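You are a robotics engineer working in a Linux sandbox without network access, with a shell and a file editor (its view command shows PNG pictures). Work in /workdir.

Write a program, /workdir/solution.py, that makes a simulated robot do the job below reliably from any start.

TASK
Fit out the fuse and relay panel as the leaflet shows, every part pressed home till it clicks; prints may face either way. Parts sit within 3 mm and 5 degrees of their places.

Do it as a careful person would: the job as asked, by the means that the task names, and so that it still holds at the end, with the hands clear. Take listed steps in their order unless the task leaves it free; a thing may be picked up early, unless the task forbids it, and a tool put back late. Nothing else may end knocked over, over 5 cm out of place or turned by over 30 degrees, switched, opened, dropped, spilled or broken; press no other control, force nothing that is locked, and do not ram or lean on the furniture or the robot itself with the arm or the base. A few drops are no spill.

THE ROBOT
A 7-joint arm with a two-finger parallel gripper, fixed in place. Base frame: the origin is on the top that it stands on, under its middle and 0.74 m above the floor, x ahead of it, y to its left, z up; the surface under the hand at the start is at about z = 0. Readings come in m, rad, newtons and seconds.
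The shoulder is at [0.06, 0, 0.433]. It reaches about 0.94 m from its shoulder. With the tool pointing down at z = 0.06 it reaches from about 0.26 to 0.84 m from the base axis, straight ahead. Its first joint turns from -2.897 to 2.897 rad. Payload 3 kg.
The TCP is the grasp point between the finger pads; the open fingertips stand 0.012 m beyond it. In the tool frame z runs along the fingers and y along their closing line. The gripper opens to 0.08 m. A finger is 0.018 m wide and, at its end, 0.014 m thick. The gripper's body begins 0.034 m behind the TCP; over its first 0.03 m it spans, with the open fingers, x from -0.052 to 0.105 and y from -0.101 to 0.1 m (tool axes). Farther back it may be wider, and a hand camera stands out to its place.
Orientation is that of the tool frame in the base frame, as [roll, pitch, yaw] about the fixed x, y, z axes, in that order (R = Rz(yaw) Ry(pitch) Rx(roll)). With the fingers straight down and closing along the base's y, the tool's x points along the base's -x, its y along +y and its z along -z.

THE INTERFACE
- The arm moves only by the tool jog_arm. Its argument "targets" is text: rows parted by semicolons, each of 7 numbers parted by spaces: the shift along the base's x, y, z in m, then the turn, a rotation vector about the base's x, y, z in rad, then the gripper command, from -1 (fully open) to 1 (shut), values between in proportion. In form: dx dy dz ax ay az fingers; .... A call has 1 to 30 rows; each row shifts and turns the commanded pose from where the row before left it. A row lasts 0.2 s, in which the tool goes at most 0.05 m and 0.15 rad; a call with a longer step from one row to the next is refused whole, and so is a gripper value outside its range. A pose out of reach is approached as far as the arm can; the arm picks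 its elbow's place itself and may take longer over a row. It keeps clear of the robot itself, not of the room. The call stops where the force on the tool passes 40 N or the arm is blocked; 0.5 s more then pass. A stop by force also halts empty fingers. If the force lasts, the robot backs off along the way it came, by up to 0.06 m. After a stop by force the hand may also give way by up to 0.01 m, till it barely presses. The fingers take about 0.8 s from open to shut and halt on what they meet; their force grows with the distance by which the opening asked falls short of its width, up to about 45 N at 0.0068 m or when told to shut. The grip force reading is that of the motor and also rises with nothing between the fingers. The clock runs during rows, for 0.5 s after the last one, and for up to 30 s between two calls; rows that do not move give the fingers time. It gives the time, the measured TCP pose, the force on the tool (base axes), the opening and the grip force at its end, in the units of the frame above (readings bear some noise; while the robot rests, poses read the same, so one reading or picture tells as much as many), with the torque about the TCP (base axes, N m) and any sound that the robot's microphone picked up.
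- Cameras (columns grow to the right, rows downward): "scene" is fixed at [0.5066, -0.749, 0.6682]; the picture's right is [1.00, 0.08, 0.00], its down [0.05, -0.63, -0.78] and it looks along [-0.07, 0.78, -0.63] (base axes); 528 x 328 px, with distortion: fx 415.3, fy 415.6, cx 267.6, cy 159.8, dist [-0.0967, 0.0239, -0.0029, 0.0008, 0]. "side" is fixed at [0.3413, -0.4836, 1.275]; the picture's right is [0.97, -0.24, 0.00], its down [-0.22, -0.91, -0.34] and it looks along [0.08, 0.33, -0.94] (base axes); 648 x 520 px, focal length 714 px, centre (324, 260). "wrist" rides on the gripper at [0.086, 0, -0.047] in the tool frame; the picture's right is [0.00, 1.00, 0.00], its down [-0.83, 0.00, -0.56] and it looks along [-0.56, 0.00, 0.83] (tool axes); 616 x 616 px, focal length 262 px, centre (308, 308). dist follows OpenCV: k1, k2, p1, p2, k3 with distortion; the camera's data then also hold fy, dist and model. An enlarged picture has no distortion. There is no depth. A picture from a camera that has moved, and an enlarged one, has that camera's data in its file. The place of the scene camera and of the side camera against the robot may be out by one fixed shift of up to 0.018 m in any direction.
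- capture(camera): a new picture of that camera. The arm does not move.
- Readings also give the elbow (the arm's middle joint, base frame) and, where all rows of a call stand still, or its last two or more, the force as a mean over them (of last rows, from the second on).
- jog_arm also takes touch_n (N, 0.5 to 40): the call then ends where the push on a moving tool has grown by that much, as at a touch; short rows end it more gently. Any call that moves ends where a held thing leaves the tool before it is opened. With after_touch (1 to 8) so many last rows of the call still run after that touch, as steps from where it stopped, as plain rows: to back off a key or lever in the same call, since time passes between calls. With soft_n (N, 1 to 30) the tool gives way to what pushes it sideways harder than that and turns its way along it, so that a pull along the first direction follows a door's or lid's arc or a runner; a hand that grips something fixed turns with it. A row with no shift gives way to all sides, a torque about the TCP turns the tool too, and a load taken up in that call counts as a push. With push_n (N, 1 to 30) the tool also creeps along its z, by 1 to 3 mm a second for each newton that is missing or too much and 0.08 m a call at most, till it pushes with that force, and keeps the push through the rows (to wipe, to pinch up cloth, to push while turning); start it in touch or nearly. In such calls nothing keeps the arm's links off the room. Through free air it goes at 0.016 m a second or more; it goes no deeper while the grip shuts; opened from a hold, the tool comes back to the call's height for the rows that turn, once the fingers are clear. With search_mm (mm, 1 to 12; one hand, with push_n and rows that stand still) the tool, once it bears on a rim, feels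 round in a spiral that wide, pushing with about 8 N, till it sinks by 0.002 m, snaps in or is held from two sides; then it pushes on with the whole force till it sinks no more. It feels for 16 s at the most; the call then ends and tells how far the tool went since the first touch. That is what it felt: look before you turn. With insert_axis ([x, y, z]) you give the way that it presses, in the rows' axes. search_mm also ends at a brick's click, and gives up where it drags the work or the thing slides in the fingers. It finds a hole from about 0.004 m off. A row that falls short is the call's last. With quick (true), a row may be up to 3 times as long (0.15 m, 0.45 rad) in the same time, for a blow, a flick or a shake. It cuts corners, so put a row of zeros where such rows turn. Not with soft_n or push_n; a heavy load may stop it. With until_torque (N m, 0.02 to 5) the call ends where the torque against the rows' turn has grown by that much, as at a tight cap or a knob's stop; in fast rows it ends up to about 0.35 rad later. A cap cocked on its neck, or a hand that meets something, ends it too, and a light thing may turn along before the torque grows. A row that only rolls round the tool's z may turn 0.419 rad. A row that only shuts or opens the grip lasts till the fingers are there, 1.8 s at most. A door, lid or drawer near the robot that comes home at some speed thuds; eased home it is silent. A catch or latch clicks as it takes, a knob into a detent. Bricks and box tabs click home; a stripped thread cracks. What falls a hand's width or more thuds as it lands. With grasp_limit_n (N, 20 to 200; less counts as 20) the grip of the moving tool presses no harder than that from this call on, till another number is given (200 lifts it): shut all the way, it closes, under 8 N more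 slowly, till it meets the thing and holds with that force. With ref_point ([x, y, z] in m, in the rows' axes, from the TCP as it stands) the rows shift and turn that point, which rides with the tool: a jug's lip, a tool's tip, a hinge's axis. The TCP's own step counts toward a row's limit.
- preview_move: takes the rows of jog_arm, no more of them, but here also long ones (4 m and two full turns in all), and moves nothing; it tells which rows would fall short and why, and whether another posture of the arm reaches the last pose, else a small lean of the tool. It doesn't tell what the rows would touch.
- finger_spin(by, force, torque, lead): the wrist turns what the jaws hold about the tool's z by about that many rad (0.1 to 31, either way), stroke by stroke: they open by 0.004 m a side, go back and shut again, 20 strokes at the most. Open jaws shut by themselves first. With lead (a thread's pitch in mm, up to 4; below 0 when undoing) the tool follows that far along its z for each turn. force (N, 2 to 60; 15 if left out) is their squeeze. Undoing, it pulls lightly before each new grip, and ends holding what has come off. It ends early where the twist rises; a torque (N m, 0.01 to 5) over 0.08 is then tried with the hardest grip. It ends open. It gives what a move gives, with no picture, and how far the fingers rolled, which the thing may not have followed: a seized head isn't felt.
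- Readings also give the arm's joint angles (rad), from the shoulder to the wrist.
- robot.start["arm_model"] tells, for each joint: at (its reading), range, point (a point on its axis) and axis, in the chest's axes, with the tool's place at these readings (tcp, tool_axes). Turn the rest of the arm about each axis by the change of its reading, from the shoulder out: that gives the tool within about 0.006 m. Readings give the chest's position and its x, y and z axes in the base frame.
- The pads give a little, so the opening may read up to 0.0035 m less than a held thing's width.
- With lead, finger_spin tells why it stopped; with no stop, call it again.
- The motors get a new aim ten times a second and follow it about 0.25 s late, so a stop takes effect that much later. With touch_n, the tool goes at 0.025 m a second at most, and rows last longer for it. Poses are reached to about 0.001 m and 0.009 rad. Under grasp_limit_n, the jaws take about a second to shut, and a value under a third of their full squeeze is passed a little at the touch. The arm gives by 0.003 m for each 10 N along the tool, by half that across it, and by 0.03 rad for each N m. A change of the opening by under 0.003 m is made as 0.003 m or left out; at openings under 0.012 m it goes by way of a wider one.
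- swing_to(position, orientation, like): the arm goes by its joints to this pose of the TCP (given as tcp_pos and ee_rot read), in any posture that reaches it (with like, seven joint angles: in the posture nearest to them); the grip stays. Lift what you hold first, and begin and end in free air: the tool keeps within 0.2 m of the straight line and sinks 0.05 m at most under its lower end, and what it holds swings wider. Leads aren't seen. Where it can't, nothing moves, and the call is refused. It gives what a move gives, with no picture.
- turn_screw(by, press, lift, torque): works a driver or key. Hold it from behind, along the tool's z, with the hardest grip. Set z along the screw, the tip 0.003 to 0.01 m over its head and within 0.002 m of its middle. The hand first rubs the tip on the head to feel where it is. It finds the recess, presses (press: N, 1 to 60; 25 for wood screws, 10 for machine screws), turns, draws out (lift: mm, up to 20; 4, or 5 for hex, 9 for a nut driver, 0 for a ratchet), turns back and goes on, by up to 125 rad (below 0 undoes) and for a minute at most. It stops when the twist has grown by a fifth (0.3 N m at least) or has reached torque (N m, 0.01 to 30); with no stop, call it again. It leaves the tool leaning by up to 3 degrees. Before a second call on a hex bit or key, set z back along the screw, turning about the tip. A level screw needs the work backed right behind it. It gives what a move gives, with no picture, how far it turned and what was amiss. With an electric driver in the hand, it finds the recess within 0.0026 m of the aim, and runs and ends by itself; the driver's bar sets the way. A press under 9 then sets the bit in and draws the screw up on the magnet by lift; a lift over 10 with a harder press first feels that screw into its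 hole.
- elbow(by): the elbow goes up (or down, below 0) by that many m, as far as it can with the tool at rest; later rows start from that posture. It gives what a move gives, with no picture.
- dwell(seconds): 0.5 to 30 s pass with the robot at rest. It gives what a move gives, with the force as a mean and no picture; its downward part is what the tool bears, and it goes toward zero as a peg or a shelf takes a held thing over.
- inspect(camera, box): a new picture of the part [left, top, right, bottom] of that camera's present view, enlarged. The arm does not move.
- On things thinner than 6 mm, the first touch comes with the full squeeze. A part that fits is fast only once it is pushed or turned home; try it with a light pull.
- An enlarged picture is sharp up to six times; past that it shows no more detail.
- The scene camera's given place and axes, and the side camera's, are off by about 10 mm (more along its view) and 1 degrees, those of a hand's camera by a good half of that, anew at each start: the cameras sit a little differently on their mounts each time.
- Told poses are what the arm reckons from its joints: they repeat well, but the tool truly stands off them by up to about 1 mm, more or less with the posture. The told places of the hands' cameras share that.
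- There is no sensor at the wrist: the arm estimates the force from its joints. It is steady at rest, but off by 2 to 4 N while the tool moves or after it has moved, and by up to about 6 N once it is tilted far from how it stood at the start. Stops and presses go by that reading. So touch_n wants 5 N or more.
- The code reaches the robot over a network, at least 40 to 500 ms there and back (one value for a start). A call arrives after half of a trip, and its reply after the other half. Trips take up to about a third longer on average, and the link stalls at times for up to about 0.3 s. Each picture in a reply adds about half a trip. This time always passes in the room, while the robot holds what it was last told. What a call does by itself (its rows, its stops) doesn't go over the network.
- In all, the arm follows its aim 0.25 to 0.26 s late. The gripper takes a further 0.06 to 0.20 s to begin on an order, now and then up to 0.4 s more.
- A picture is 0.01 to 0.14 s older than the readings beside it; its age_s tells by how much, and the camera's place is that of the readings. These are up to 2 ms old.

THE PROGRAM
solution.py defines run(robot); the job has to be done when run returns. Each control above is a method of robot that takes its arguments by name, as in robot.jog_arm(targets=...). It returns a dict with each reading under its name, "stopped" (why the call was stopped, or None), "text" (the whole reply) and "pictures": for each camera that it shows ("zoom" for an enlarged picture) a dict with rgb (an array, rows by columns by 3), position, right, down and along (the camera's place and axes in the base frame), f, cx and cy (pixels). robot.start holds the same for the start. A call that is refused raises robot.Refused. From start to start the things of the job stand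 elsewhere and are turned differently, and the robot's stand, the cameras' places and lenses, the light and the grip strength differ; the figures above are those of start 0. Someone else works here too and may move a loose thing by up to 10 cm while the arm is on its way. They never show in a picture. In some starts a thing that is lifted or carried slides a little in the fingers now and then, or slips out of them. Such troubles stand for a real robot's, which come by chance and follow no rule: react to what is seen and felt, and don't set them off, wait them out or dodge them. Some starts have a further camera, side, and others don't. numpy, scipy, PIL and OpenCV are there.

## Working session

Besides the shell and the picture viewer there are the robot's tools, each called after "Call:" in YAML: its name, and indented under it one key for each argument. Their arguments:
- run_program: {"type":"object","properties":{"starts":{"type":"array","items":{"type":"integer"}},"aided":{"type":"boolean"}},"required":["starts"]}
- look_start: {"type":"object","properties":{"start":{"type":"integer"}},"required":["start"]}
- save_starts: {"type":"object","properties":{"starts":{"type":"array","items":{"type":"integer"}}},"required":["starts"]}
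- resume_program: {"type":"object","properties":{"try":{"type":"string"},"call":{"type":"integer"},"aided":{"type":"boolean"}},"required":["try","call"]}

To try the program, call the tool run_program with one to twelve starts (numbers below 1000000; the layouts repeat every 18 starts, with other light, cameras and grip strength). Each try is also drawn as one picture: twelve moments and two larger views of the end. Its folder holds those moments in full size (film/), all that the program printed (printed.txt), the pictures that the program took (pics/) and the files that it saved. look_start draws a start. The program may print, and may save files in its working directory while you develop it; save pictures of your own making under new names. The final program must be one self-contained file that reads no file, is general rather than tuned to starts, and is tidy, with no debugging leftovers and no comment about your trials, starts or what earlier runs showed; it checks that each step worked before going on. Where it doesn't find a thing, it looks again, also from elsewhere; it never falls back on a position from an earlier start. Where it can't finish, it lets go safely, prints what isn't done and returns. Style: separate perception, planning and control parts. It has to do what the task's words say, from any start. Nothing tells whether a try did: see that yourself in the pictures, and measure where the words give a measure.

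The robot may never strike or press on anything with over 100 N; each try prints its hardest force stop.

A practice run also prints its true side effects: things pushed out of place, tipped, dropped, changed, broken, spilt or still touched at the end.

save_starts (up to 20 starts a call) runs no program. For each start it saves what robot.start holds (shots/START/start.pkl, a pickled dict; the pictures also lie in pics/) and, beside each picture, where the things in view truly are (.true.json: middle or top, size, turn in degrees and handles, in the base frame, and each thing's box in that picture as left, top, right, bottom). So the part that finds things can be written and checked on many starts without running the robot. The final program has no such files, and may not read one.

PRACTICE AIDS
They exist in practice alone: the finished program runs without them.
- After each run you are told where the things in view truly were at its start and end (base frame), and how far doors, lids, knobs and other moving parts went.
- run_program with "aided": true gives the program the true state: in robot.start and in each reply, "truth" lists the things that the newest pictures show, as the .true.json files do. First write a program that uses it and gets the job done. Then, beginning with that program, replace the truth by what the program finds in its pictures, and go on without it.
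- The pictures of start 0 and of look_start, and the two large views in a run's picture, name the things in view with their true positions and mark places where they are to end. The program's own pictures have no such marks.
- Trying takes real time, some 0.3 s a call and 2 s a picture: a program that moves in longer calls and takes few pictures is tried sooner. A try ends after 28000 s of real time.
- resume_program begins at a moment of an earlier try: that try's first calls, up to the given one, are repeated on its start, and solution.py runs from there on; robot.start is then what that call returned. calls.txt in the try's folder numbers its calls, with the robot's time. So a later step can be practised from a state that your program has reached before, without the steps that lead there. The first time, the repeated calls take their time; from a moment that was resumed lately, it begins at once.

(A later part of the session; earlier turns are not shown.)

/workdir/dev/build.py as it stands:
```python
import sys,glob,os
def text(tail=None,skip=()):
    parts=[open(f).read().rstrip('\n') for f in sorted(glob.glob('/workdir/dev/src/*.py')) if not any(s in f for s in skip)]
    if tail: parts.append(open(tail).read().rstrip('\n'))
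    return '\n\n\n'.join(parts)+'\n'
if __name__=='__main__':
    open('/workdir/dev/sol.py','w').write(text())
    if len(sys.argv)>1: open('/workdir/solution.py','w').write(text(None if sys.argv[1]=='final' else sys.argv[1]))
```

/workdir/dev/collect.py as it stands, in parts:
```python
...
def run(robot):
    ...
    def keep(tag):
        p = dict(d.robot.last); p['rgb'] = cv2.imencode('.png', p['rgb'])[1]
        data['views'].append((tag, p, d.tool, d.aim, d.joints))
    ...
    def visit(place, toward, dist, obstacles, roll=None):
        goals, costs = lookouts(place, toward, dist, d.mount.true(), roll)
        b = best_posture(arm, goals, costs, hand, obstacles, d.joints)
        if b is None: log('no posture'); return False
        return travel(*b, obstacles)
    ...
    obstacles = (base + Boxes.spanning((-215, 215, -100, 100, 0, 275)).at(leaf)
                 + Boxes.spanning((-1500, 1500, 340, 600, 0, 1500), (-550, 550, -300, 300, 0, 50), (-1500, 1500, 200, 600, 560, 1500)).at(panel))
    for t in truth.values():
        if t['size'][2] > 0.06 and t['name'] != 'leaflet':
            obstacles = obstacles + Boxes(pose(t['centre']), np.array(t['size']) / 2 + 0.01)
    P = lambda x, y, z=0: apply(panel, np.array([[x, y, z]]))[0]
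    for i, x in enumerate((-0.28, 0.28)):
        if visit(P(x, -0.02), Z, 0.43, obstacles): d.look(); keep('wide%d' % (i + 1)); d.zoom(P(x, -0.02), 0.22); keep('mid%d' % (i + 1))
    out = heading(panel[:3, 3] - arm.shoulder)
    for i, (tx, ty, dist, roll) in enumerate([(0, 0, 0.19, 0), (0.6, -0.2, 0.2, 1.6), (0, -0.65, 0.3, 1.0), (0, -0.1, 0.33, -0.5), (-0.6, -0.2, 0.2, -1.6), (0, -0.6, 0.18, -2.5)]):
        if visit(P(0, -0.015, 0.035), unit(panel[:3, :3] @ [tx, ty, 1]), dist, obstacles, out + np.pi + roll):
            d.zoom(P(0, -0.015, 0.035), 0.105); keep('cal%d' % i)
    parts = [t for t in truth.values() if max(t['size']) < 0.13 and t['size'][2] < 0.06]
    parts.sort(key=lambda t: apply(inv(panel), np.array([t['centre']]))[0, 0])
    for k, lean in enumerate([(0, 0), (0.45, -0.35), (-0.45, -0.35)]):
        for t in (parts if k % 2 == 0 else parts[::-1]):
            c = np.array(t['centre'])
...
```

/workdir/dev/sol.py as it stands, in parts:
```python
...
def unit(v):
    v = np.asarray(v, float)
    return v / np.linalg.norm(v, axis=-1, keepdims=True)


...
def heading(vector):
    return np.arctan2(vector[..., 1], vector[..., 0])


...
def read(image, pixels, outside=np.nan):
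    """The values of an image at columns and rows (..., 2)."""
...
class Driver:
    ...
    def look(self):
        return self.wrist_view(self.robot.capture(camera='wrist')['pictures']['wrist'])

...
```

View /tmp/m.png

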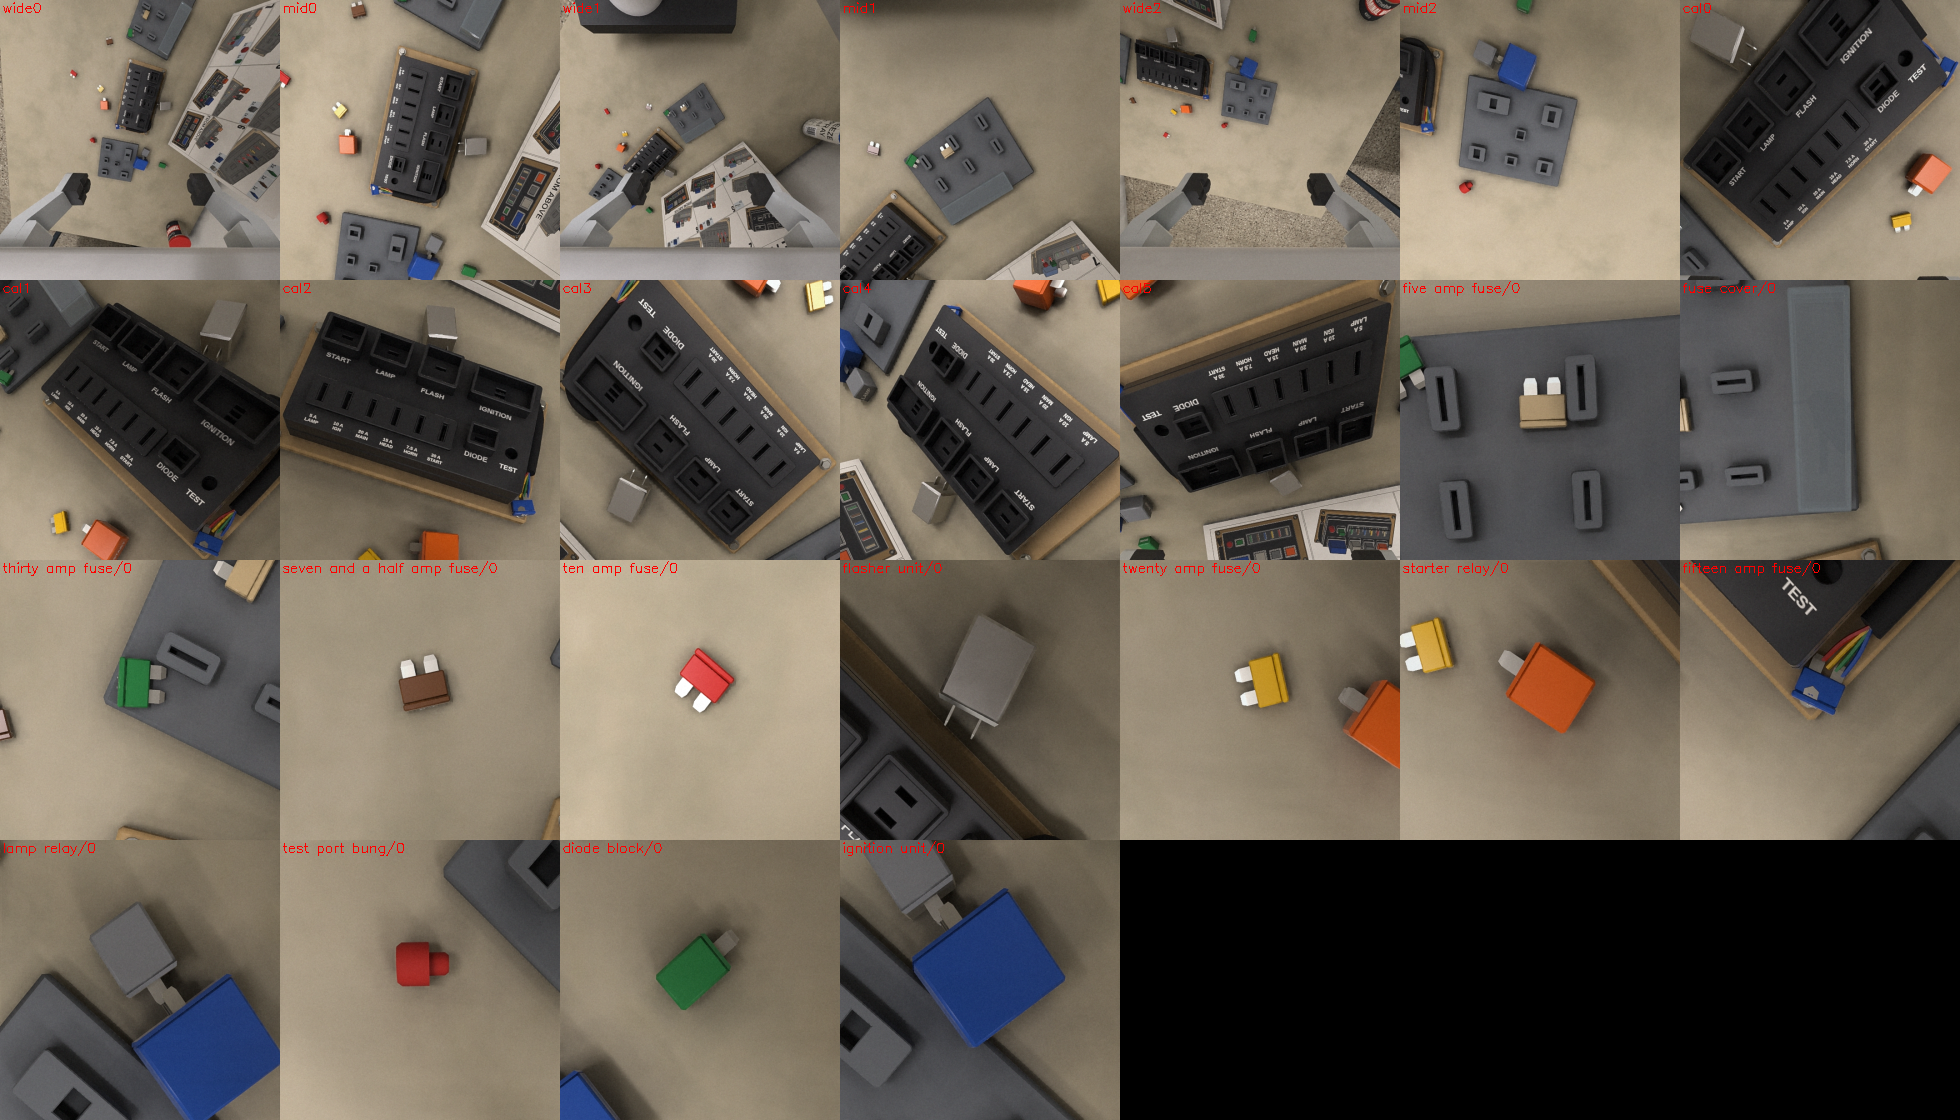

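```bash
cd /workdir; python3 - <<'E'
s=open('dev/collect.py').read()
s=s.replace("    out = heading(panel","    if visit(P(0, 0.3, 0.45), unit(panel[:3, :3] @ [0, -1, 0.1]), 0.45, obstacles): d.look(); keep('wall')\n    out = heading(panel")
open('dev/collect.py','w').write(s)
E
python3 dev/build.py dev/collect.py
```

```text
(no output)
```

Call:
run_program:
  starts: [1,2,3,4,5,6,7,8,9,10,11,12]
  aided: true

```text
start 1: the program ran to its end; ended at 134 s after 125 calls; force stops 0; side effects: none; picture: runs/013_start1/film.png
truly, at the start (base frame, m): five amp fuse middle [0.084, 0.334, 0.01], turned 122.0 degrees; ten amp fuse middle [0.174, 0.435, 0.002], turned 30.0 degrees; twenty amp fuse middle [0.128, 0.295, 0.01], turned -25.0 degrees; fifteen amp fuse middle [0.091, 0.453, 0.002], turned 32.0 degrees; seven and a half amp fuse middle [0.242, 0.116, 0.002], turned -99.0 degrees; thirty amp fuse middle [0.406, 0.179, 0.002], turned 153.0 degrees; starter relay middle [0.59, 0.304, 0.012], turned 34.0 degrees; lamp relay middle [0.278, 0.399, 0.01], turned 128.0 degrees; flasher unit middle [0.606, 0.405, 0.013], turned 173.0 degrees; ignition unit middle [0.525, 0.416, 0.011], turned 162.0 degrees; diode block middle [0.53, 0.344, 0.007], turned -17.0 degrees; test port bung middle [0.657, 0.328, 0.009], turned 48.0 degrees; fuse cover middle [0.391, 0.448, 0.01], turned -133.0 degrees; freeze spray can middle [-0.1, 0.66, 0.103], turned 8.0 degrees; fuse parts board middle [0.16, 0.3, 0.009], turned 0.0 degrees; leaflet middle [0.403, 0.617, 0.133], turned 0.0 degrees
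truly, at the end (base frame, m): five amp fuse middle [0.084, 0.334, 0.01], turned 122.0 degrees; ten amp fuse middle [0.174, 0.435, 0.002], turned 30.0 degrees; twenty amp fuse middle [0.128, 0.295, 0.01], turned -25.0 degrees; fifteen amp fuse middle [0.091, 0.453, 0.002], turned 32.0 degrees; seven and a half amp fuse middle [0.242, 0.116, 0.002], turned -99.0 degrees; thirty amp fuse middle [0.406, 0.179, 0.002], turned 153.0 degrees; starter relay middle [0.59, 0.304, 0.012], turned 34.0 degrees; lamp relay middle [0.278, 0.399, 0.01], turned 128.0 degrees; flasher unit middle [0.606, 0.405, 0.013], turned 173.0 degrees; ignition unit middle [0.525, 0.416, 0.011], turned 162.0 degrees; diode block middle [0.53, 0.344, 0.007], turned -17.0 degrees; test port bung middle [0.657, 0.328, 0.009], turned 48.0 degrees; fuse cover middle [0.391, 0.448, 0.01], turned -133.0 degrees; relay parts board middle [0.601, 0.21, 0.01], turned 22.0 degrees; leaflet middle [0.403, 0.617, 0.133], turned 0.0 degrees

start 2: the program ran to its end; ended at 138 s after 122 calls; force stops 0; side effects: none; picture: runs/013_start2/film.png
truly, at the start (base frame, m): five amp fuse middle [0.499, 0.366, 0.002], turned 66.0 degrees; ten amp fuse middle [0.67, 0.092, 0.002], turned 100.0 degrees; twenty amp fuse middle [0.532, 0.237, 0.002], turned -135.0 degrees; fifteen amp fuse middle [0.756, 0.279, 0.01], turned 37.0 degrees; seven and a half amp fuse middle [0.525, 0.333, 0.002], turned -152.0 degrees; thirty amp fuse middle [0.388, 0.184, 0.002], turned -8.0 degrees; starter relay middle [0.405, -0.11, 0.01], turned -146.0 degrees; lamp relay middle [0.342, 0.146, 0.01], turned 58.0 degrees; flasher unit middle [0.36, 0.048, 0.021], turned -36.0 degrees; ignition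 unit middle [0.55, 0.273, 0.016], turned 172.0 degrees; diode block middle [0.633, 0.023, 0.007], turned 175.0 degrees; test port bung middle [0.277, -0.091, 0.009], turned 41.0 degrees; fuse cover middle [0.463, 0.185, 0.015], turned 35.0 degrees
truly, at the end (base frame, m): five amp fuse middle [0.499, 0.366, 0.002], turned 66.0 degrees; ten amp fuse middle [0.67, 0.092, 0.002], turned 100.0 degrees; twenty amp fuse middle [0.532, 0.237, 0.002], turned -135.0 degrees; fifteen amp fuse middle [0.756, 0.279, 0.01], turned 37.0 degrees; seven and a half amp fuse middle [0.525, 0.333, 0.002], turned -152.0 degrees; thirty amp fuse middle [0.388, 0.184, 0.002], turned -8.0 degrees; starter relay middle [0.405, -0.11, 0.01], turned -146.0 degrees; lamp relay middle [0.342, 0.146, 0.01], turned 58.0 degrees; flasher unit middle [0.36, 0.048, 0.021], turned -36.0 degrees; ignition unit middle [0.55, 0.273, 0.016], turned 172.0 degrees; diode block middle [0.633, 0.023, 0.007], turned 175.0 degrees; test port bung middle [0.277, -0.091, 0.009], turned 41.0 degrees; fuse cover middle [0.463, 0.185, 0.015], turned 35.0 degrees; relay parts board middle [0.36, 0.007, 0.01], turned -134.0 degrees; leaflet middle [0.707, -0.098, 0.133], turned -135.0 degrees

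start 3: the program ran to its end; ended at 155 s after 116 calls; force stops 0; side effects: none; picture: runs/013_start3/film.png
truly, at the start (base frame, m): five amp fuse middle [0.253, 0.255, 0.01], turned 36.0 degrees; ten amp fuse middle [0.341, 0.238, 0.01], turned 48.0 degrees; twenty amp fuse middle [0.563, 0.155, 0.002], turned -30.0 degrees; fifteen amp fuse middle [0.32, 0.391, 0.002], turned -138.0 degrees; seven and a half amp fuse middle [0.435, 0.41, 0.002], turned -129.0 degrees; thirty amp fuse middle [0.413, 0.13, 0.002], turned -28.0 degrees; starter relay middle [0.653, 0.35, 0.01], turned -48.0 degrees; lamp relay middle [0.323, 0.192, 0.01], turned -76.0 degrees; flasher unit middle [0.825, 0.224, 0.013], turned -121.0 degrees; ignition unit middle [0.837, 0.167, 0.011], turned -48.0 degrees; diode block middle [0.443, 0.08, 0.007], turned 164.0 degrees; test port bung middle [0.463, 0.372, 0.009], turned -85.0 degrees; fuse cover middle [0.143, 0.453, 0.01], turned -13.0 degrees; fuse parts board middle [0.196, 0.209, 0.009], turned -4.0 degrees; leaflet middle [0.451, 0.555, 0.133], turned -3.0 degrees
truly, at the end (base frame, m): five amp fuse middle [0.253, 0.255, 0.01], turned 36.0 degrees; ten amp fuse middle [0.341, 0.238, 0.01], turned 48.0 degrees; twenty amp fuse middle [0.563, 0.155, 0.002], turned -30.0 degrees; fifteen amp fuse middle [0.32, 0.391, 0.002], turned -138.0 degrees; seven and a half amp fuse middle [0.435, 0.41, 0.002], turned -129.0 degrees; thirty amp fuse middle [0.413, 0.13, 0.002], turned -28.0 degrees; starter relay middle [0.653, 0.35, 0.01], turned -48.0 degrees; lamp relay middle [0.323, 0.192, 0.01], turned -76.0 degrees; flasher unit middle [0.825, 0.224, 0.013], turned -121.0 degrees; ignition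 unit middle [0.837, 0.167, 0.011], turned -48.0 degrees; diode block middle [0.443, 0.08, 0.007], turned 164.0 degrees; test port bung middle [0.463, 0.372, 0.009], turned -85.0 degrees; fuse cover middle [0.143, 0.453, 0.01], turned -13.0 degrees; relay parts board middle [0.69, 0.25, 0.01], turned 0.0 degrees

start 4: the program ran to its end; ended at 166 s after 122 calls; force stops 0; side effects: none; picture: runs/013_start4/film.png
truly, at the start (base frame, m): five amp fuse middle [0.6, 0.18, 0.002], turned -161.0 degrees; ten amp fuse middle [0.797, -0.11, 0.002], turned 39.0 degrees; twenty amp fuse middle [0.653, 0.088, 0.002], turned 167.0 degrees; fifteen amp fuse middle [0.883, 0.108, 0.002], turned 67.0 degrees; seven and a half amp fuse middle [0.725, -0.104, 0.002], turned 52.0 degrees; thirty amp fuse middle [0.726, 0.121, 0.002], turned -127.0 degrees; starter relay middle [0.278, 0.137, 0.01], turned -67.0 degrees; lamp relay middle [0.542, 0.079, 0.01], turned -72.0 degrees; flasher unit middle [0.193, 0.007, 0.013], turned -77.0 degrees; ignition unit middle [0.655, -0.109, 0.016], turned 8.0 degrees; diode block middle [0.555, 0.112, 0.007], turned -14.0 degrees; test port bung middle [0.231, 0.119, 0.009], turned 50.0 degrees; fuse cover middle [0.87, -0.088, 0.016], turned -80.0 degrees; relay parts board middle [0.31, 0.0, 0.01], turned -180.0 degrees
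truly, at the end (base frame, m): five amp fuse middle [0.6, 0.18, 0.002], turned -161.0 degrees; ten amp fuse middle [0.797, -0.11, 0.002], turned 39.0 degrees; twenty amp fuse middle [0.653, 0.088, 0.002], turned 167.0 degrees; fifteen amp fuse middle [0.883, 0.108, 0.002], turned 67.0 degrees; seven and a half amp fuse middle [0.725, -0.104, 0.002], turned 52.0 degrees; thirty amp fuse middle [0.726, 0.121, 0.002], turned -127.0 degrees; starter relay middle [0.278, 0.137, 0.01], turned -67.0 degrees; lamp relay middle [0.542, 0.079, 0.01], turned -72.0 degrees; flasher unit middle [0.193, 0.007, 0.013], turned -77.0 degrees; ignition unit middle [0.655, -0.109, 0.016], turned 8.0 degrees; diode block middle [0.555, 0.112, 0.007], turned -14.0 degrees; test port bung middle [0.231, 0.119, 0.009], turned 50.0 degrees; fuse cover middle [0.87, -0.088, 0.016], turned -80.0 degrees; relay parts board middle [0.31, 0.0, 0.01], turned -180.0 degrees

start 5: the program ran to its end; ended at 133 s after 125 calls; force stops 0; side effects: none; picture: runs/013_start5/film.png
truly, at the start (base frame, m): five amp fuse middle [0.417, 0.107, 0.002], turned -93.0 degrees; ten amp fuse middle [0.353, 0.153, 0.002], turned 63.0 degrees; twenty amp fuse middle [0.286, 0.344, 0.002], turned -125.0 degrees; fifteen amp fuse middle [0.211, 0.356, 0.002], turned -163.0 degrees; seven and a half amp fuse middle [0.341, 0.207, 0.01], turned -125.0 degrees; thirty amp fuse middle [0.152, 0.121, 0.002], turned 180.0 degrees; starter relay middle [0.586, 0.24, 0.012], turned 63.0 degrees; lamp relay middle [0.552, 0.365, 0.01], turned -145.0 degrees; flasher unit middle [0.604, 0.133, 0.013], turned 2.0 degrees; ignition unit middle [0.439, 0.149, 0.011], turned -172.0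 degrees; diode block middle [0.776, 0.423, 0.007], turned 153.0 degrees; test port bung middle [0.672, 0.356, 0.009], turned -112.0 degrees; fuse cover middle [0.351, 0.022, 0.01], turned 23.0 degrees
truly, at the end (base frame, m): five amp fuse middle [0.417, 0.107, 0.002], turned -93.0 degrees; ten amp fuse middle [0.353, 0.153, 0.002], turned 63.0 degrees; twenty amp fuse middle [0.286, 0.344, 0.002], turned -125.0 degrees; fifteen amp fuse middle [0.211, 0.356, 0.002], turned -163.0 degrees; seven and a half amp fuse middle [0.341, 0.207, 0.01], turned -125.0 degrees; thirty amp fuse middle [0.152, 0.121, 0.002], turned 180.0 degrees; starter relay middle [0.586, 0.24, 0.012], turned 63.0 degrees; lamp relay middle [0.552, 0.365, 0.01], turned -145.0 degrees; flasher unit middle [0.604, 0.133, 0.013], turned 2.0 degrees; ignition unit middle [0.439, 0.149, 0.011], turned -172.0 degrees; diode block middle [0.776, 0.423, 0.007], turned 153.0 degrees; test port bung middle [0.672, 0.356, 0.009], turned -112.0 degrees; fuse cover middle [0.351, 0.022, 0.01], turned 23.0 degrees; relay parts board middle [0.69, 0.25, 0.01], turned 0.0 degrees; terminal wax tin middle [0.97, 0.6, 0.04], turned -14.0 degrees; leaflet middle [0.323, 0.516, 0.133], turned -5.0 degrees

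start 6: the program ran to its end; ended at 131 s after 119 calls; force stops 0; side effects: none; picture: runs/013_start6/film.png
truly, at the start (base frame, m): five amp fuse middle [0.346, 0.255, 0.002], turned 12.0 degrees; ten amp fuse middle [0.3, -0.001, 0.002], turned -56.0 degrees; twenty amp fuse middle [0.392, 0.182, 0.002], turned 159.0 degrees; fifteen amp fuse middle [0.488, 0.11, 0.002], turned 7.0 degrees; seven and a half amp fuse middle [0.432, 0.042, 0.006], turned 142.0 degrees; thirty amp fuse middle [0.365, -0.09, 0.002], turned 78.0 degrees; starter relay middle [0.744, -0.341, 0.01], turned -68.0 degrees; lamp relay middle [0.569, -0.188, 0.013], turned 83.0 degrees; flasher unit middle [0.551, -0.254, 0.013], turned -126.0 degrees; ignition unit middle [0.679, -0.078, 0.011], turned -138.0 degrees; diode block middle [0.551, -0.381, 0.007], turned 161.0 degrees; test port bung middle [0.651, -0.391, 0.009], turned 31.0 degrees; fuse cover middle [0.578, 0.004, 0.015], turned 144.0 degrees; leaflet middle [0.632, 0.201, 0.133], turned -47.0 degrees; fuse parts board middle [0.325, 0.099, 0.009], turned -45.0 degrees; relay parts board middle [0.665, -0.24, 0.01], turned -45.0 degrees
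truly, at the end (base frame, m): five amp fuse middle [0.346, 0.255, 0.002], turned 12.0 degrees; ten amp fuse middle [0.3, -0.001, 0.002], turned -56.0 degrees; fifteen amp fuse middle [0.488, 0.11, 0.002], turned 7.0 degrees; seven and a half amp fuse middle [0.432, 0.042, 0.006], turned 142.0 degrees; thirty amp fuse middle [0.365, -0.09, 0.002], turned 78.0 degrees; starter relay middle [0.744, -0.341, 0.01], turned -68.0 degrees; lamp relay middle [0.569, -0.188, 0.013], turned 83.0 degrees; flasher unit middle [0.551, -0.254, 0.013], turned -126.0 degrees; ignition unit middle [0.679, -0.078, 0.011], turned -138.0 degrees; diode block middle [0.551, -0.381, 0.007], turned 161.0 degrees; test port bung middle [0.651, -0.391, 0.009], turned 31.0 degrees; fuse cover middle [0.578, 0.004, 0.015], turned 144.0 degrees; relay parts board middle [0.665, -0.24, 0.01], turned -45.0 degrees

start 7: the program ran to its end; ended at 151 s after 129 calls; force stops 0; side effects: none; picture: runs/013_start7/film.png
truly, at the start (base frame, m): five amp fuse middle [0.526, 0.414, 0.002], turned -141.0 degrees; ten amp fuse middle [0.433, 0.178, 0.002], turned 3.0 degrees; twenty amp fuse middle [0.148, 0.227, 0.002], turned 147.0 degrees; fifteen amp fuse middle [0.382, 0.093, 0.002], turned -152.0 degrees; seven and a half amp fuse middle [0.31, 0.286, 0.01], turned 37.0 degrees; thirty amp fuse middle [0.234, 0.462, 0.002], turned -136.0 degrees; starter relay middle [0.704, 0.115, 0.014], turned -176.0 degrees; lamp relay middle [0.574, 0.415, 0.01], turned -177.0 degrees; flasher unit middle [0.75, 0.419, 0.013], turned 97.0 degrees; ignition unit middle [0.744, 0.343, 0.023], turned -98.0 degrees; diode block middle [0.858, 0.237, 0.013], turned 66.0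 degrees; test port bung middle [0.814, 0.364, 0.009], turned -122.0 degrees; fuse cover middle [0.386, 0.467, 0.01], turned 173.0 degrees; fuse parts board middle [0.271, 0.302, 0.009], turned 1.0 degrees; leaflet middle [0.451, 0.618, 0.133], turned 0.0 degrees; freeze spray can middle [0.0, 0.66, 0.103], turned 8.0 degrees
truly, at the end (base frame, m): five amp fuse middle [0.526, 0.414, 0.002], turned -141.0 degrees; ten amp fuse middle [0.433, 0.178, 0.002], turned 3.0 degrees; twenty amp fuse middle [0.148, 0.227, 0.002], turned 147.0 degrees; fifteen amp fuse middle [0.382, 0.093, 0.002], turned -152.0 degrees; seven and a half amp fuse middle [0.31, 0.286, 0.01], turned 37.0 degrees; thirty amp fuse middle [0.234, 0.462, 0.002], turned -136.0 degrees; starter relay middle [0.704, 0.115, 0.014], turned -176.0 degrees; lamp relay middle [0.574, 0.415, 0.01], turned -177.0 degrees; flasher unit middle [0.75, 0.419, 0.013], turned 97.0 degrees; ignition unit middle [0.744, 0.343, 0.023], turned -98.0 degrees; diode block middle [0.858, 0.237, 0.013], turned 66.0 degrees; test port bung middle [0.814, 0.364, 0.009], turned -122.0 degrees; fuse cover middle [0.386, 0.467, 0.01], turned 173.0 degrees; relay parts board middle [0.762, 0.221, 0.01], turned 31.0 degrees

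start 8: the program ran to its end; ended at 167 s after 133 calls; force stops 0; side effects: none; picture: runs/013_start8/film.png
truly, at the start (base frame, m): five amp fuse middle [0.248, -0.046, 0.002], turned 94.0 degrees; ten amp fuse middle [0.158, -0.337, 0.002], turned -160.0 degrees; twenty amp fuse middle [0.067, -0.267, 0.002], turned -65.0 degrees; fifteen amp fuse middle [0.129, -0.416, 0.002], turned -116.0 degrees; seven and a half amp fuse middle [0.37, -0.279, 0.002], turned -19.0 degrees; thirty amp fuse middle [0.116, -0.319, 0.002], turned 104.0 degrees; starter relay middle [0.371, -0.718, 0.01], turned -127.0 degrees; lamp relay middle [0.177, -0.541, 0.015], turned -172.0 degrees; flasher unit middle [0.258, -0.687, 0.017], turned -22.0 degrees; ignition unit middle [0.244, -0.794, 0.011], turned 80.0 degrees; diode block middle [0.168, -0.738, 0.007], turned 117.0 degrees; test port bung middle [0.169, -0.489, 0.009], turned 118.0 degrees; fuse cover middle [0.421, -0.137, 0.01], turned 118.0 degrees; leaflet middle [0.54, -0.449, 0.133], turned -90.0 degrees; fuse parts board middle [0.25, -0.16, 0.009], turned -90.0 degrees; relay parts board middle [0.145, -0.637, 0.01], turned -55.0 degrees
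truly, at the end (base frame, m): five amp fuse middle [0.248, -0.046, 0.002], turned 94.0 degrees; ten amp fuse middle [0.158, -0.337, 0.002], turned -160.0 degrees; twenty amp fuse middle [0.067, -0.267, 0.002], turned -65.0 degrees; fifteen amp fuse middle [0.129, -0.416, 0.002], turned -116.0 degrees; seven and a half amp fuse middle [0.37, -0.279, 0.002], turned -19.0 degrees; thirty amp fuse middle [0.116, -0.319, 0.002], turned 104.0 degrees; starter relay middle [0.371, -0.718, 0.01], turned -127.0 degrees; lamp relay middle [0.177, -0.541, 0.015], turned -172.0 degrees; flasher unit middle [0.258, -0.687, 0.017], turned -22.0 degrees; ignition unit middle [0.244, -0.794, 0.011], turned 80.0 degrees; diode block middle [0.168, -0.738, 0.007], turned 117.0 degrees; test port bung middle [0.169, -0.489, 0.009], turned 118.0 degrees; fuse cover middle [0.421, -0.137, 0.01], turned 118.0 degrees; relay parts board middle [0.145, -0.637, 0.01], turned -55.0 degrees; terminal wax tin middle [0.6, -0.92, 0.04], turned -104.0 degrees; leaflet middle [0.54, -0.449, 0.133], turned -90.0 degrees

start 9: the program ran to its end; ended at 182 s after 121 calls; force stops 0; side effects: none; picture: runs/013_start9/film.png
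truly, at the start (base frame, m): five amp fuse middle [0.422, -0.004, 0.002], turned -57.0 degrees; ten amp fuse middle [0.315, -0.155, 0.002], turned 98.0 degrees; twenty amp fuse middle [0.42, -0.246, 0.002], turned -71.0 degrees; fifteen amp fuse middle [0.293, -0.076, 0.002], turned 143.0 degrees; seven and a half amp fuse middle [0.463, 0.031, 0.002], turned 38.0 degrees; thirty amp fuse middle [0.533, -0.036, 0.01], turned 21.0 degrees; starter relay middle [0.732, -0.307, 0.018], turned 69.0 degrees; lamp relay middle [0.518, -0.234, 0.01], turned -147.0 degrees; flasher unit middle [0.762, -0.262, 0.017], turned 119.0 degrees; ignition unit middle [0.45, -0.189, 0.015], turned 176.0 degrees; diode block middle [0.598, -0.1, 0.01], turned 128.0 degrees; test port bung middle [0.636, -0.449, 0.009], turned -64.0 degrees; fuse cover middle [0.296, 0.201, 0.016], turned 107.0 degrees; leaflet middle [0.636, 0.103, 0.133], turned -54.0 degrees; fuse parts board middle [0.324, 0.073, 0.009], turned -45.0 degrees; freeze spray can middle [0.396, 0.467, 0.103], turned -37.0 degrees
truly, at the end (base frame, m): five amp fuse middle [0.422, -0.004, 0.002], turned -57.0 degrees; ten amp fuse middle [0.315, -0.155, 0.002], turned 98.0 degrees; twenty amp fuse middle [0.42, -0.246, 0.002], turned -71.0 degrees; fifteen amp fuse middle [0.293, -0.076, 0.002], turned 143.0 degrees; seven and a half amp fuse middle [0.463, 0.031, 0.002], turned 38.0 degrees; thirty amp fuse middle [0.533, -0.036, 0.01], turned 21.0 degrees; starter relay middle [0.732, -0.307, 0.018], turned 69.0 degrees; lamp relay middle [0.518, -0.234, 0.01], turned -147.0 degrees; flasher unit middle [0.762, -0.262, 0.017], turned 119.0 degrees; ignition unit middle [0.45, -0.189, 0.015], turned 176.0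 degrees; diode block middle [0.598, -0.1, 0.01], turned 128.0 degrees; test port bung middle [0.636, -0.449, 0.009], turned -64.0 degrees; fuse cover middle [0.296, 0.201, 0.016], turned 107.0 degrees; relay parts board middle [0.706, -0.341, 0.01], turned -34.0 degrees

start 10: the program ran to its end; ended at 141 s after 125 calls; force stops 0; side effects: none; picture: runs/013_start10/film.png
truly, at the start (base frame, m): five amp fuse middle [0.536, 0.254, 0.002], turned -152.0 degrees; ten amp fuse middle [0.393, 0.333, 0.01], turned -79.0 degrees; twenty amp fuse middle [0.246, 0.301, 0.01], turned -157.0 degrees; fifteen amp fuse middle [0.304, 0.372, 0.002], turned -147.0 degrees; seven and a half amp fuse middle [0.294, 0.316, 0.01], turned -37.0 degrees; thirty amp fuse middle [0.47, 0.4, 0.006], turned 88.0 degrees; starter relay middle [0.684, 0.285, 0.01], turned 38.0 degrees; lamp relay middle [0.82, 0.181, 0.018], turned -142.0 degrees; flasher unit middle [0.882, 0.161, 0.021], turned -36.0 degrees; ignition unit middle [0.464, 0.209, 0.011], turned 75.0 degrees; diode block middle [0.74, 0.384, 0.007], turned -111.0 degrees; test port bung middle [0.564, 0.444, 0.009], turned 75.0 degrees; fuse cover middle [0.59, 0.164, 0.01], turned -127.0 degrees; fuse parts board middle [0.318, 0.272, 0.009], turned 0.0 degrees
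truly, at the end (base frame, m): five amp fuse middle [0.536, 0.254, 0.002], turned -152.0 degrees; ten amp fuse middle [0.393, 0.333, 0.01], turned -79.0 degrees; twenty amp fuse middle [0.246, 0.301, 0.01], turned -157.0 degrees; fifteen amp fuse middle [0.304, 0.372, 0.002], turned -147.0 degrees; seven and a half amp fuse middle [0.294, 0.316, 0.01], turned -37.0 degrees; thirty amp fuse middle [0.47, 0.4, 0.006], turned 88.0 degrees; starter relay middle [0.684, 0.285, 0.01], turned 38.0 degrees; lamp relay middle [0.82, 0.181, 0.018], turned -142.0 degrees; flasher unit middle [0.882, 0.161, 0.021], turned -36.0 degrees; ignition unit middle [0.464, 0.209, 0.011], turned 75.0 degrees; diode block middle [0.74, 0.384, 0.007], turned -111.0 degrees; test port bung middle [0.564, 0.444, 0.009], turned 75.0 degrees; fuse cover middle [0.59, 0.164, 0.01], turned -127.0 degrees; relay parts board middle [0.795, 0.211, 0.01], turned 5.0 degrees

start 11: the program ran to its end; ended at 148 s after 123 calls; force stops 0; side effects: none; picture: runs/013_start11/film.png
truly, at the start (base frame, m): five amp fuse middle [0.593, 0.395, 0.002], turned -62.0 degrees; ten amp fuse middle [0.286, 0.174, 0.002], turned -103.0 degrees; twenty amp fuse middle [0.408, 0.386, 0.002], turned -16.0 degrees; fifteen amp fuse middle [0.158, 0.323, 0.01], turned -63.0 degrees; seven and a half amp fuse middle [0.583, 0.13, 0.002], turned 127.0 degrees; thirty amp fuse middle [0.547, 0.4, 0.002], turned -88.0 degrees; starter relay middle [0.607, 0.361, 0.012], turned 28.0 degrees; lamp relay middle [0.522, 0.136, 0.01], turned -37.0 degrees; flasher unit middle [0.818, 0.274, 0.013], turned 119.0 degrees; ignition unit middle [0.666, 0.119, 0.011], turned -124.0 degrees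; diode block middle [0.668, 0.005, 0.007], turned -29.0 degrees; test port bung middle [0.683, 0.348, 0.009], turned 14.0 degrees; fuse cover middle [0.224, 0.403, 0.015], turned 153.0 degrees; relay parts board middle [0.712, 0.238, 0.01], turned 0.0 degrees; fuse parts board middle [0.232, 0.309, 0.009], turned -8.0 degrees
truly, at the end (base frame, m): five amp fuse middle [0.593, 0.395, 0.002], turned -62.0 degrees; ten amp fuse middle [0.286, 0.174, 0.002], turned -103.0 degrees; twenty amp fuse middle [0.408, 0.386, 0.002], turned -16.0 degrees; fifteen amp fuse middle [0.158, 0.323, 0.01], turned -63.0 degrees; seven and a half amp fuse middle [0.583, 0.13, 0.002], turned 127.0 degrees; thirty amp fuse middle [0.547, 0.4, 0.002], turned -88.0 degrees; starter relay middle [0.607, 0.361, 0.012], turned 28.0 degrees; lamp relay middle [0.522, 0.136, 0.01], turned -37.0 degrees; flasher unit middle [0.818, 0.274, 0.013], turned 119.0 degrees; ignition unit middle [0.666, 0.119, 0.011], turned -124.0 degrees; diode block middle [0.668, 0.005, 0.007], turned -29.0 degrees; test port bung middle [0.683, 0.348, 0.009], turned 14.0 degrees; fuse cover middle [0.224, 0.403, 0.015], turned 153.0 degrees; relay parts board middle [0.712, 0.238, 0.01], turned 0.0 degrees; leaflet middle [0.527, 0.552, 0.133], turned 5.0 degrees; terminal wax tin middle [1.02, 0.6, 0.04], turned -14.0 degrees

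start 12: the program ran to its end; ended at 133 s after 127 calls; force stops 0; side effects: none; picture: runs/013_start12/film.png
truly, at the start (base frame, m): five amp fuse middle [0.198, -0.29, 0.002], turned 30.0 degrees; ten amp fuse middle [0.47, -0.134, 0.002], turned 54.0 degrees; twenty amp fuse middle [0.416, -0.357, 0.002], turned 177.0 degrees; fifteen amp fuse middle [0.2, -0.202, 0.002], turned -78.0 degrees; seven and a half amp fuse middle [0.41, -0.097, 0.002], turned -78.0 degrees; thirty amp fuse middle [0.439, -0.268, 0.002], turned -117.0 degrees; starter relay middle [0.363, -0.685, 0.018], turned 81.0 degrees; lamp relay middle [0.27, -0.541, 0.01], turned 66.0 degrees; flasher unit middle [0.17, -0.386, 0.013], turned -59.0 degrees; ignition unit middle [0.225, -0.417, 0.011], turned 77.0 degrees; diode block middle [0.44, -0.654, 0.007], turned 27.0 degrees; test port bung middle [0.165, -0.706, 0.009], turned 41.0 degrees; fuse cover middle [0.31, -0.04, 0.015], turned -134.0 degrees; freeze spray can middle [0.66, 0.1, 0.103], turned -82.0 degrees; fuse parts board middle [0.3, -0.16, 0.009], turned -90.0 degrees; leaflet middle [0.601, -0.412, 0.133], turned -95.0 degrees
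truly, at the end (base frame, m): five amp fuse middle [0.198, -0.29, 0.002], turned 30.0 degrees; ten amp fuse middle [0.47, -0.134, 0.002], turned 54.0 degrees; twenty amp fuse middle [0.416, -0.357, 0.002], turned 177.0 degrees; fifteen amp fuse middle [0.2, -0.202, 0.002], turned -78.0 degrees; seven and a half amp fuse middle [0.41, -0.097, 0.002], turned -78.0 degrees; thirty amp fuse middle [0.439, -0.268, 0.002], turned -117.0 degrees; starter relay middle [0.363, -0.685, 0.018], turned 81.0 degrees; lamp relay middle [0.27, -0.541, 0.01], turned 66.0 degrees; flasher unit middle [0.17, -0.386, 0.013], turned -59.0 degrees; ignition unit middle [0.225, -0.417, 0.011], turned 77.0 degrees; diode block middle [0.44, -0.654, 0.007], turned 27.0 degrees; test port bung middle [0.165, -0.706, 0.009], turned 41.0 degrees; fuse cover middle [0.31, -0.04, 0.015], turned -134.0 degrees; relay parts board middle [0.309, -0.657, 0.01], turned -105.0 degrees
```

Call:
run_program:
  starts: [13,14,15,16,17]
  aided: true

```text
start 13: the program ran to its end; ended at 150 s after 131 calls; force stops 0; side effects: none; picture: runs/014_start13/film.png
truly, at the start (base frame, m): five amp fuse middle [0.279, 0.217, 0.002], turned 81.0 degrees; ten amp fuse middle [0.313, 0.164, 0.002], turned -161.0 degrees; twenty amp fuse middle [0.393, 0.149, 0.002], turned -112.0 degrees; fifteen amp fuse middle [0.334, 0.215, 0.002], turned -32.0 degrees; seven and a half amp fuse middle [0.112, 0.523, 0.002], turned 96.0 degrees; thirty amp fuse middle [0.425, 0.225, 0.002], turned -40.0 degrees; starter relay middle [0.758, 0.376, 0.014], turned -159.0 degrees; lamp relay middle [0.731, 0.181, 0.01], turned -139.0 degrees; flasher unit middle [0.639, 0.159, 0.013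], turned 14.0 degrees; ignition unit middle [0.576, 0.445, 0.015], turned 51.0 degrees; diode block middle [0.527, 0.323, 0.007], turned 42.0 degrees; test port bung middle [0.456, 0.156, 0.009], turned 9.0 degrees; fuse cover middle [0.341, 0.456, 0.01], turned 29.0 degrees; fuse parts board middle [0.16, 0.3, 0.009], turned 0.0 degrees; leaflet middle [0.399, 0.614, 0.133], turned 1.0 degrees; freeze spray can middle [-0.1, 0.66, 0.103], turned 8.0 degrees
truly, at the end (base frame, m): five amp fuse middle [0.279, 0.217, 0.002], turned 81.0 degrees; ten amp fuse middle [0.313, 0.164, 0.002], turned -161.0 degrees; twenty amp fuse middle [0.393, 0.149, 0.002], turned -112.0 degrees; fifteen amp fuse middle [0.334, 0.215, 0.002], turned -32.0 degrees; thirty amp fuse middle [0.425, 0.225, 0.002], turned -40.0 degrees; starter relay middle [0.758, 0.376, 0.014], turned -159.0 degrees; lamp relay middle [0.731, 0.181, 0.01], turned -139.0 degrees; flasher unit middle [0.639, 0.159, 0.013], turned 14.0 degrees; ignition unit middle [0.576, 0.445, 0.015], turned 51.0 degrees; diode block middle [0.527, 0.323, 0.007], turned 42.0 degrees; test port bung middle [0.456, 0.156, 0.009], turned 9.0 degrees; fuse cover middle [0.341, 0.456, 0.01], turned 29.0 degrees; relay parts board middle [0.661, 0.364, 0.01], turned 12.0 degrees; terminal wax tin middle [0.92, 0.65, 0.04], turned -14.0 degrees; leaflet middle [0.399, 0.614, 0.133], turned 1.0 degrees

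start 14: the program ran to its end; ended at 144 s after 120 calls; force stops 0; side effects: none; picture: runs/014_start14/film.png
truly, at the start (base frame, m): five amp fuse middle [0.285, -0.185, 0.01], turned 16.0 degrees; ten amp fuse middle [0.221, -0.071, 0.01], turned -123.0 degrees; twenty amp fuse middle [0.397, -0.53, 0.002], turned 13.0 degrees; fifteen amp fuse middle [0.189, -0.398, 0.002], turned -89.0 degrees; seven and a half amp fuse middle [0.163, -0.432, 0.002], turned -175.0 degrees; thirty amp fuse middle [0.256, -0.262, 0.002], turned -83.0 degrees; starter relay middle [0.309, -0.632, 0.018], turned 167.0 degrees; lamp relay middle [0.327, -0.275, 0.014], turned -53.0 degrees; flasher unit middle [0.388, -0.591, 0.013], turned 149.0 degrees; ignition unit middle [0.132, -0.707, 0.011], turned -150.0 degrees; diode block middle [0.442, -0.645, 0.007], turned 112.0 degrees; test port bung middle [0.241, -0.699, 0.017], turned 4.0 degrees; fuse cover middle [0.131, -0.311, 0.01], turned 169.0 degrees; fuse parts board middle [0.214, -0.137, 0.009], turned -66.0 degrees; leaflet middle [0.553, -0.374, 0.133], turned -86.0 degrees; relay parts board middle [0.25, -0.64, 0.01], turned -90.0 degrees
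truly, at the end (base frame, m): five amp fuse middle [0.285, -0.185, 0.01], turned 16.0 degrees; ten amp fuse middle [0.221, -0.071, 0.01], turned -123.0 degrees; twenty amp fuse middle [0.397, -0.53, 0.002], turned 13.0 degrees; fifteen amp fuse middle [0.189, -0.398, 0.002], turned -89.0 degrees; seven and a half amp fuse middle [0.163, -0.432, 0.002], turned -175.0 degrees; thirty amp fuse middle [0.256, -0.262, 0.002], turned -83.0 degrees; starter relay middle [0.309, -0.632, 0.018], turned 167.0 degrees; lamp relay middle [0.327, -0.275, 0.014], turned -53.0 degrees; flasher unit middle [0.388, -0.591, 0.013], turned 149.0 degrees; ignition unit middle [0.132, -0.707, 0.011], turned -150.0 degrees; diode block middle [0.442, -0.645, 0.007], turned 112.0 degrees; test port bung middle [0.241, -0.699, 0.017], turned 4.0 degrees; fuse cover middle [0.131, -0.311, 0.01], turned 169.0 degrees; relay parts board middle [0.25, -0.64, 0.01], turned -90.0 degrees

start 15: the program ran to its end; ended at 156 s after 126 calls; force stops 0; side effects: none; picture: runs/014_start15/film.png
truly, at the start (base frame, m): five amp fuse middle [0.632, 0.588, 0.01], turned -161.0 degrees; ten amp fuse middle [0.789, 0.365, 0.002], turned -70.0 degrees; twenty amp fuse middle [0.322, 0.332, 0.002], turned -103.0 degrees; fifteen amp fuse middle [0.7, 0.394, 0.002], turned 169.0 degrees; seven and a half amp fuse middle [0.373, 0.407, 0.002], turned 2.0 degrees; thirty amp fuse middle [0.634, 0.455, 0.002], turned -170.0 degrees; starter relay middle [0.439, 0.166, 0.015], turned -16.0 degrees; lamp relay middle [0.407, 0.128, 0.01], turned 18.0 degrees; flasher unit middle [0.306, 0.124, 0.018], turned -47.0 degrees; ignition unit middle [0.225, 0.28, 0.016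], turned -45.0 degrees; diode block middle [0.375, 0.32, 0.007], turned -159.0 degrees; test port bung middle [0.591, 0.271, 0.008], turned 49.0 degrees; fuse cover middle [0.58, 0.516, 0.018], turned -156.0 degrees; leaflet middle [0.624, 0.032, 0.133], turned -133.0 degrees; relay parts board middle [0.24, 0.176, 0.01], turned -137.0 degrees
truly, at the end (base frame, m): five amp fuse middle [0.632, 0.588, 0.01], turned -161.0 degrees; ten amp fuse middle [0.789, 0.365, 0.002], turned -70.0 degrees; twenty amp fuse middle [0.322, 0.332, 0.002], turned -103.0 degrees; fifteen amp fuse middle [0.7, 0.394, 0.002], turned 169.0 degrees; seven and a half amp fuse middle [0.373, 0.407, 0.002], turned 2.0 degrees; thirty amp fuse middle [0.634, 0.455, 0.002], turned -170.0 degrees; starter relay middle [0.439, 0.166, 0.015], turned -16.0 degrees; lamp relay middle [0.407, 0.128, 0.01], turned 18.0 degrees; flasher unit middle [0.306, 0.124, 0.018], turned -47.0 degrees; ignition unit middle [0.225, 0.28, 0.016], turned -45.0 degrees; diode block middle [0.375, 0.32, 0.007], turned -159.0 degrees; test port bung middle [0.591, 0.271, 0.008], turned 49.0 degrees; fuse cover middle [0.58, 0.516, 0.018], turned -156.0 degrees; relay parts board middle [0.24, 0.176, 0.01], turned -137.0 degrees; leaflet middle [0.624, 0.032, 0.133], turned -133.0 degrees

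start 16: the program ran to its end; ended at 142 s after 128 calls; force stops 0; side effects: none; picture: runs/014_start16/film.png
truly, at the start (base frame, m): five amp fuse middle [0.437, 0.051, 0.002], turned -26.0 degrees; ten amp fuse middle [0.309, 0.111, 0.002], turned -158.0 degrees; twenty amp fuse middle [0.574, 0.033, 0.002], turned -20.0 degrees; fifteen amp fuse middle [0.286, 0.21, 0.01], turned -2.0 degrees; seven and a half amp fuse middle [0.203, 0.155, 0.002], turned 110.0 degrees; thirty amp fuse middle [0.264, 0.295, 0.01], turned -132.0 degrees; starter relay middle [0.781, 0.273, 0.01], turned -107.0 degrees; lamp relay middle [0.872, 0.199, 0.01], turned 87.0 degrees; flasher unit middle [0.864, 0.247, 0.013], turned 6.0 degrees; ignition unit middle [0.647, 0.278, 0.011], turned 139.0 degrees; diode block middle [0.645, -0.007, 0.007], turned -86.0 degrees; test port bung middle [0.493, 0.019, 0.009], turned 14.0 degrees; fuse cover middle [0.218, 0.391, 0.015], turned 69.0 degrees; fuse parts board middle [0.252, 0.266, 0.009], turned -6.0 degrees; leaflet middle [0.634, 0.445, 0.133], turned 0.0 degrees
truly, at the end (base frame, m): five amp fuse middle [0.437, 0.051, 0.002], turned -26.0 degrees; ten amp fuse middle [0.309, 0.111, 0.002], turned -158.0 degrees; twenty amp fuse middle [0.574, 0.033, 0.002], turned -20.0 degrees; fifteen amp fuse middle [0.286, 0.21, 0.01], turned -2.0 degrees; seven and a half amp fuse middle [0.203, 0.155, 0.002], turned 110.0 degrees; thirty amp fuse middle [0.264, 0.295, 0.01], turned -132.0 degrees; starter relay middle [0.781, 0.273, 0.01], turned -107.0 degrees; lamp relay middle [0.872, 0.199, 0.01], turned 87.0 degrees; flasher unit middle [0.864, 0.247, 0.013], turned 6.0 degrees; ignition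 unit middle [0.647, 0.278, 0.011], turned 139.0 degrees; diode block middle [0.645, -0.007, 0.007], turned -86.0 degrees; test port bung middle [0.493, 0.019, 0.009], turned 14.0 degrees; fuse cover middle [0.218, 0.391, 0.015], turned 69.0 degrees; relay parts board middle [0.74, 0.15, 0.01], turned 0.0 degrees; leaflet middle [0.634, 0.445, 0.133], turned 0.0 degrees; terminal wax tin middle [1.02, 0.5, 0.04], turned -14.0 degrees

start 17: the program ran to its end; ended at 157 s after 116 calls; force stops 0; side effects: none; picture: runs/014_start17/film.png
truly, at the start (base frame, m): five amp fuse middle [0.083, 0.374, 0.002], turned -76.0 degrees; ten amp fuse middle [0.296, 0.171, 0.002], turned -166.0 degrees; twenty amp fuse middle [0.407, 0.4, 0.002], turned 114.0 degrees; fifteen amp fuse middle [0.249, 0.193, 0.002], turned -149.0 degrees; seven and a half amp fuse middle [0.298, 0.198, 0.002], turned 81.0 degrees; thirty amp fuse middle [-0.019, 0.257, 0.002], turned -8.0 degrees; starter relay middle [0.441, 0.202, 0.012], turned -32.0 degrees; lamp relay middle [0.728, 0.264, 0.01], turned -38.0 degrees; flasher unit middle [0.374, 0.175, 0.013], turned -59.0 degrees; ignition unit middle [0.57, 0.117, 0.011], turned -36.0 degrees; diode block middle [0.365, 0.012, 0.007], turned -83.0 degrees; test port bung middle [0.658, 0.142, 0.009], turned -31.0 degrees; fuse cover middle [0.206, 0.375, 0.014], turned 74.0 degrees; leaflet middle [0.368, 0.56, 0.133], turned -1.0 degrees; fuse parts board middle [0.11, 0.25, 0.009], turned 0.0 degrees
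truly, at the end (base frame, m): five amp fuse middle [0.083, 0.374, 0.002], turned -76.0 degrees; ten amp fuse middle [0.296, 0.171, 0.002], turned -166.0 degrees; twenty amp fuse middle [0.407, 0.4, 0.002], turned 114.0 degrees; fifteen amp fuse middle [0.249, 0.193, 0.002], turned -149.0 degrees; seven and a half amp fuse middle [0.298, 0.198, 0.002], turned 81.0 degrees; thirty amp fuse middle [-0.019, 0.257, 0.002], turned -8.0 degrees; starter relay middle [0.441, 0.202, 0.012], turned -32.0 degrees; lamp relay middle [0.728, 0.264, 0.01], turned -38.0 degrees; flasher unit middle [0.374, 0.175, 0.013], turned -59.0 degrees; ignition unit middle [0.57, 0.117, 0.011], turned -36.0 degrees; diode block middle [0.365, 0.012, 0.007], turned -83.0 degrees; test port bung middle [0.658, 0.142, 0.009], turned -31.0 degrees; fuse cover middle [0.206, 0.375, 0.014], turned 74.0 degrees; relay parts board middle [0.59, 0.25, 0.01], turned 0.0 degrees; terminal wax tin middle [0.87, 0.6, 0.04], turned -14.0 degrees
```

```bash
cd /workdir; for f in runs/01[34]_start*/log.txt; do echo $f $(grep -v swing $f | cut -c1-80 | sort | uniq -c | tr '\n' ';') $(awk '/swing/{if($4>m)m=$4; s+=$8;n++}END{print m,s/n}' $f); done
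```

```text
runs/013_start1/log.txt 0.136 1.74028
runs/013_start10/log.txt 0.195 1.88333
runs/013_start11/log.txt 0.209 1.90429
runs/013_start12/log.txt 0.153 1.71757
runs/013_start2/log.txt 0.228 1.78841
runs/013_start3/log.txt 1 no route; 0.183 1.99688
runs/013_start4/log.txt 0.18 2.12754
runs/013_start5/log.txt 0.162 1.88889
runs/013_start6/log.txt 1 no route; 0.295 1.99254
runs/013_start7/log.txt 0.186 1.84474
runs/013_start8/log.txt 0.142 2.02125
runs/013_start9/log.txt 1 no route; 0.156 2.16522
runs/014_start13/log.txt 0.181 1.76795
runs/014_start14/log.txt 0.16 1.85373
runs/014_start15/log.txt 0.174 1.86301
runs/014_start16/log.txt 0.169 1.78267
runs/014_start17/log.txt 1 chest axes: [[1.0, 0.0001, 0.0], [-0.0001, 1.0, 0.0], [0.0, 0.0, 1.0]]; 1 chest position: [0.0, 0.0, 0.4332]; 1 ee_rot: [-3.053, -0.389, -1.806]; 1 elbow: [0.043, 0.121, 0.7361]; 1 finger_force: 0.1; 1 ft_force: [-1.0, 0.0, 1.4]; 1 ft_torque: [0.25, -0.15, -0.14]; 1 grip_width: 0.0799; 1 joint angles: [1.578, 0.131, 0.199, 2.786, 0.098, 0.621, 0.337]; 1 no route; 1 tcp_pos: [-0.0111, 0.2833, 0.1556]; refused 1.98308
```

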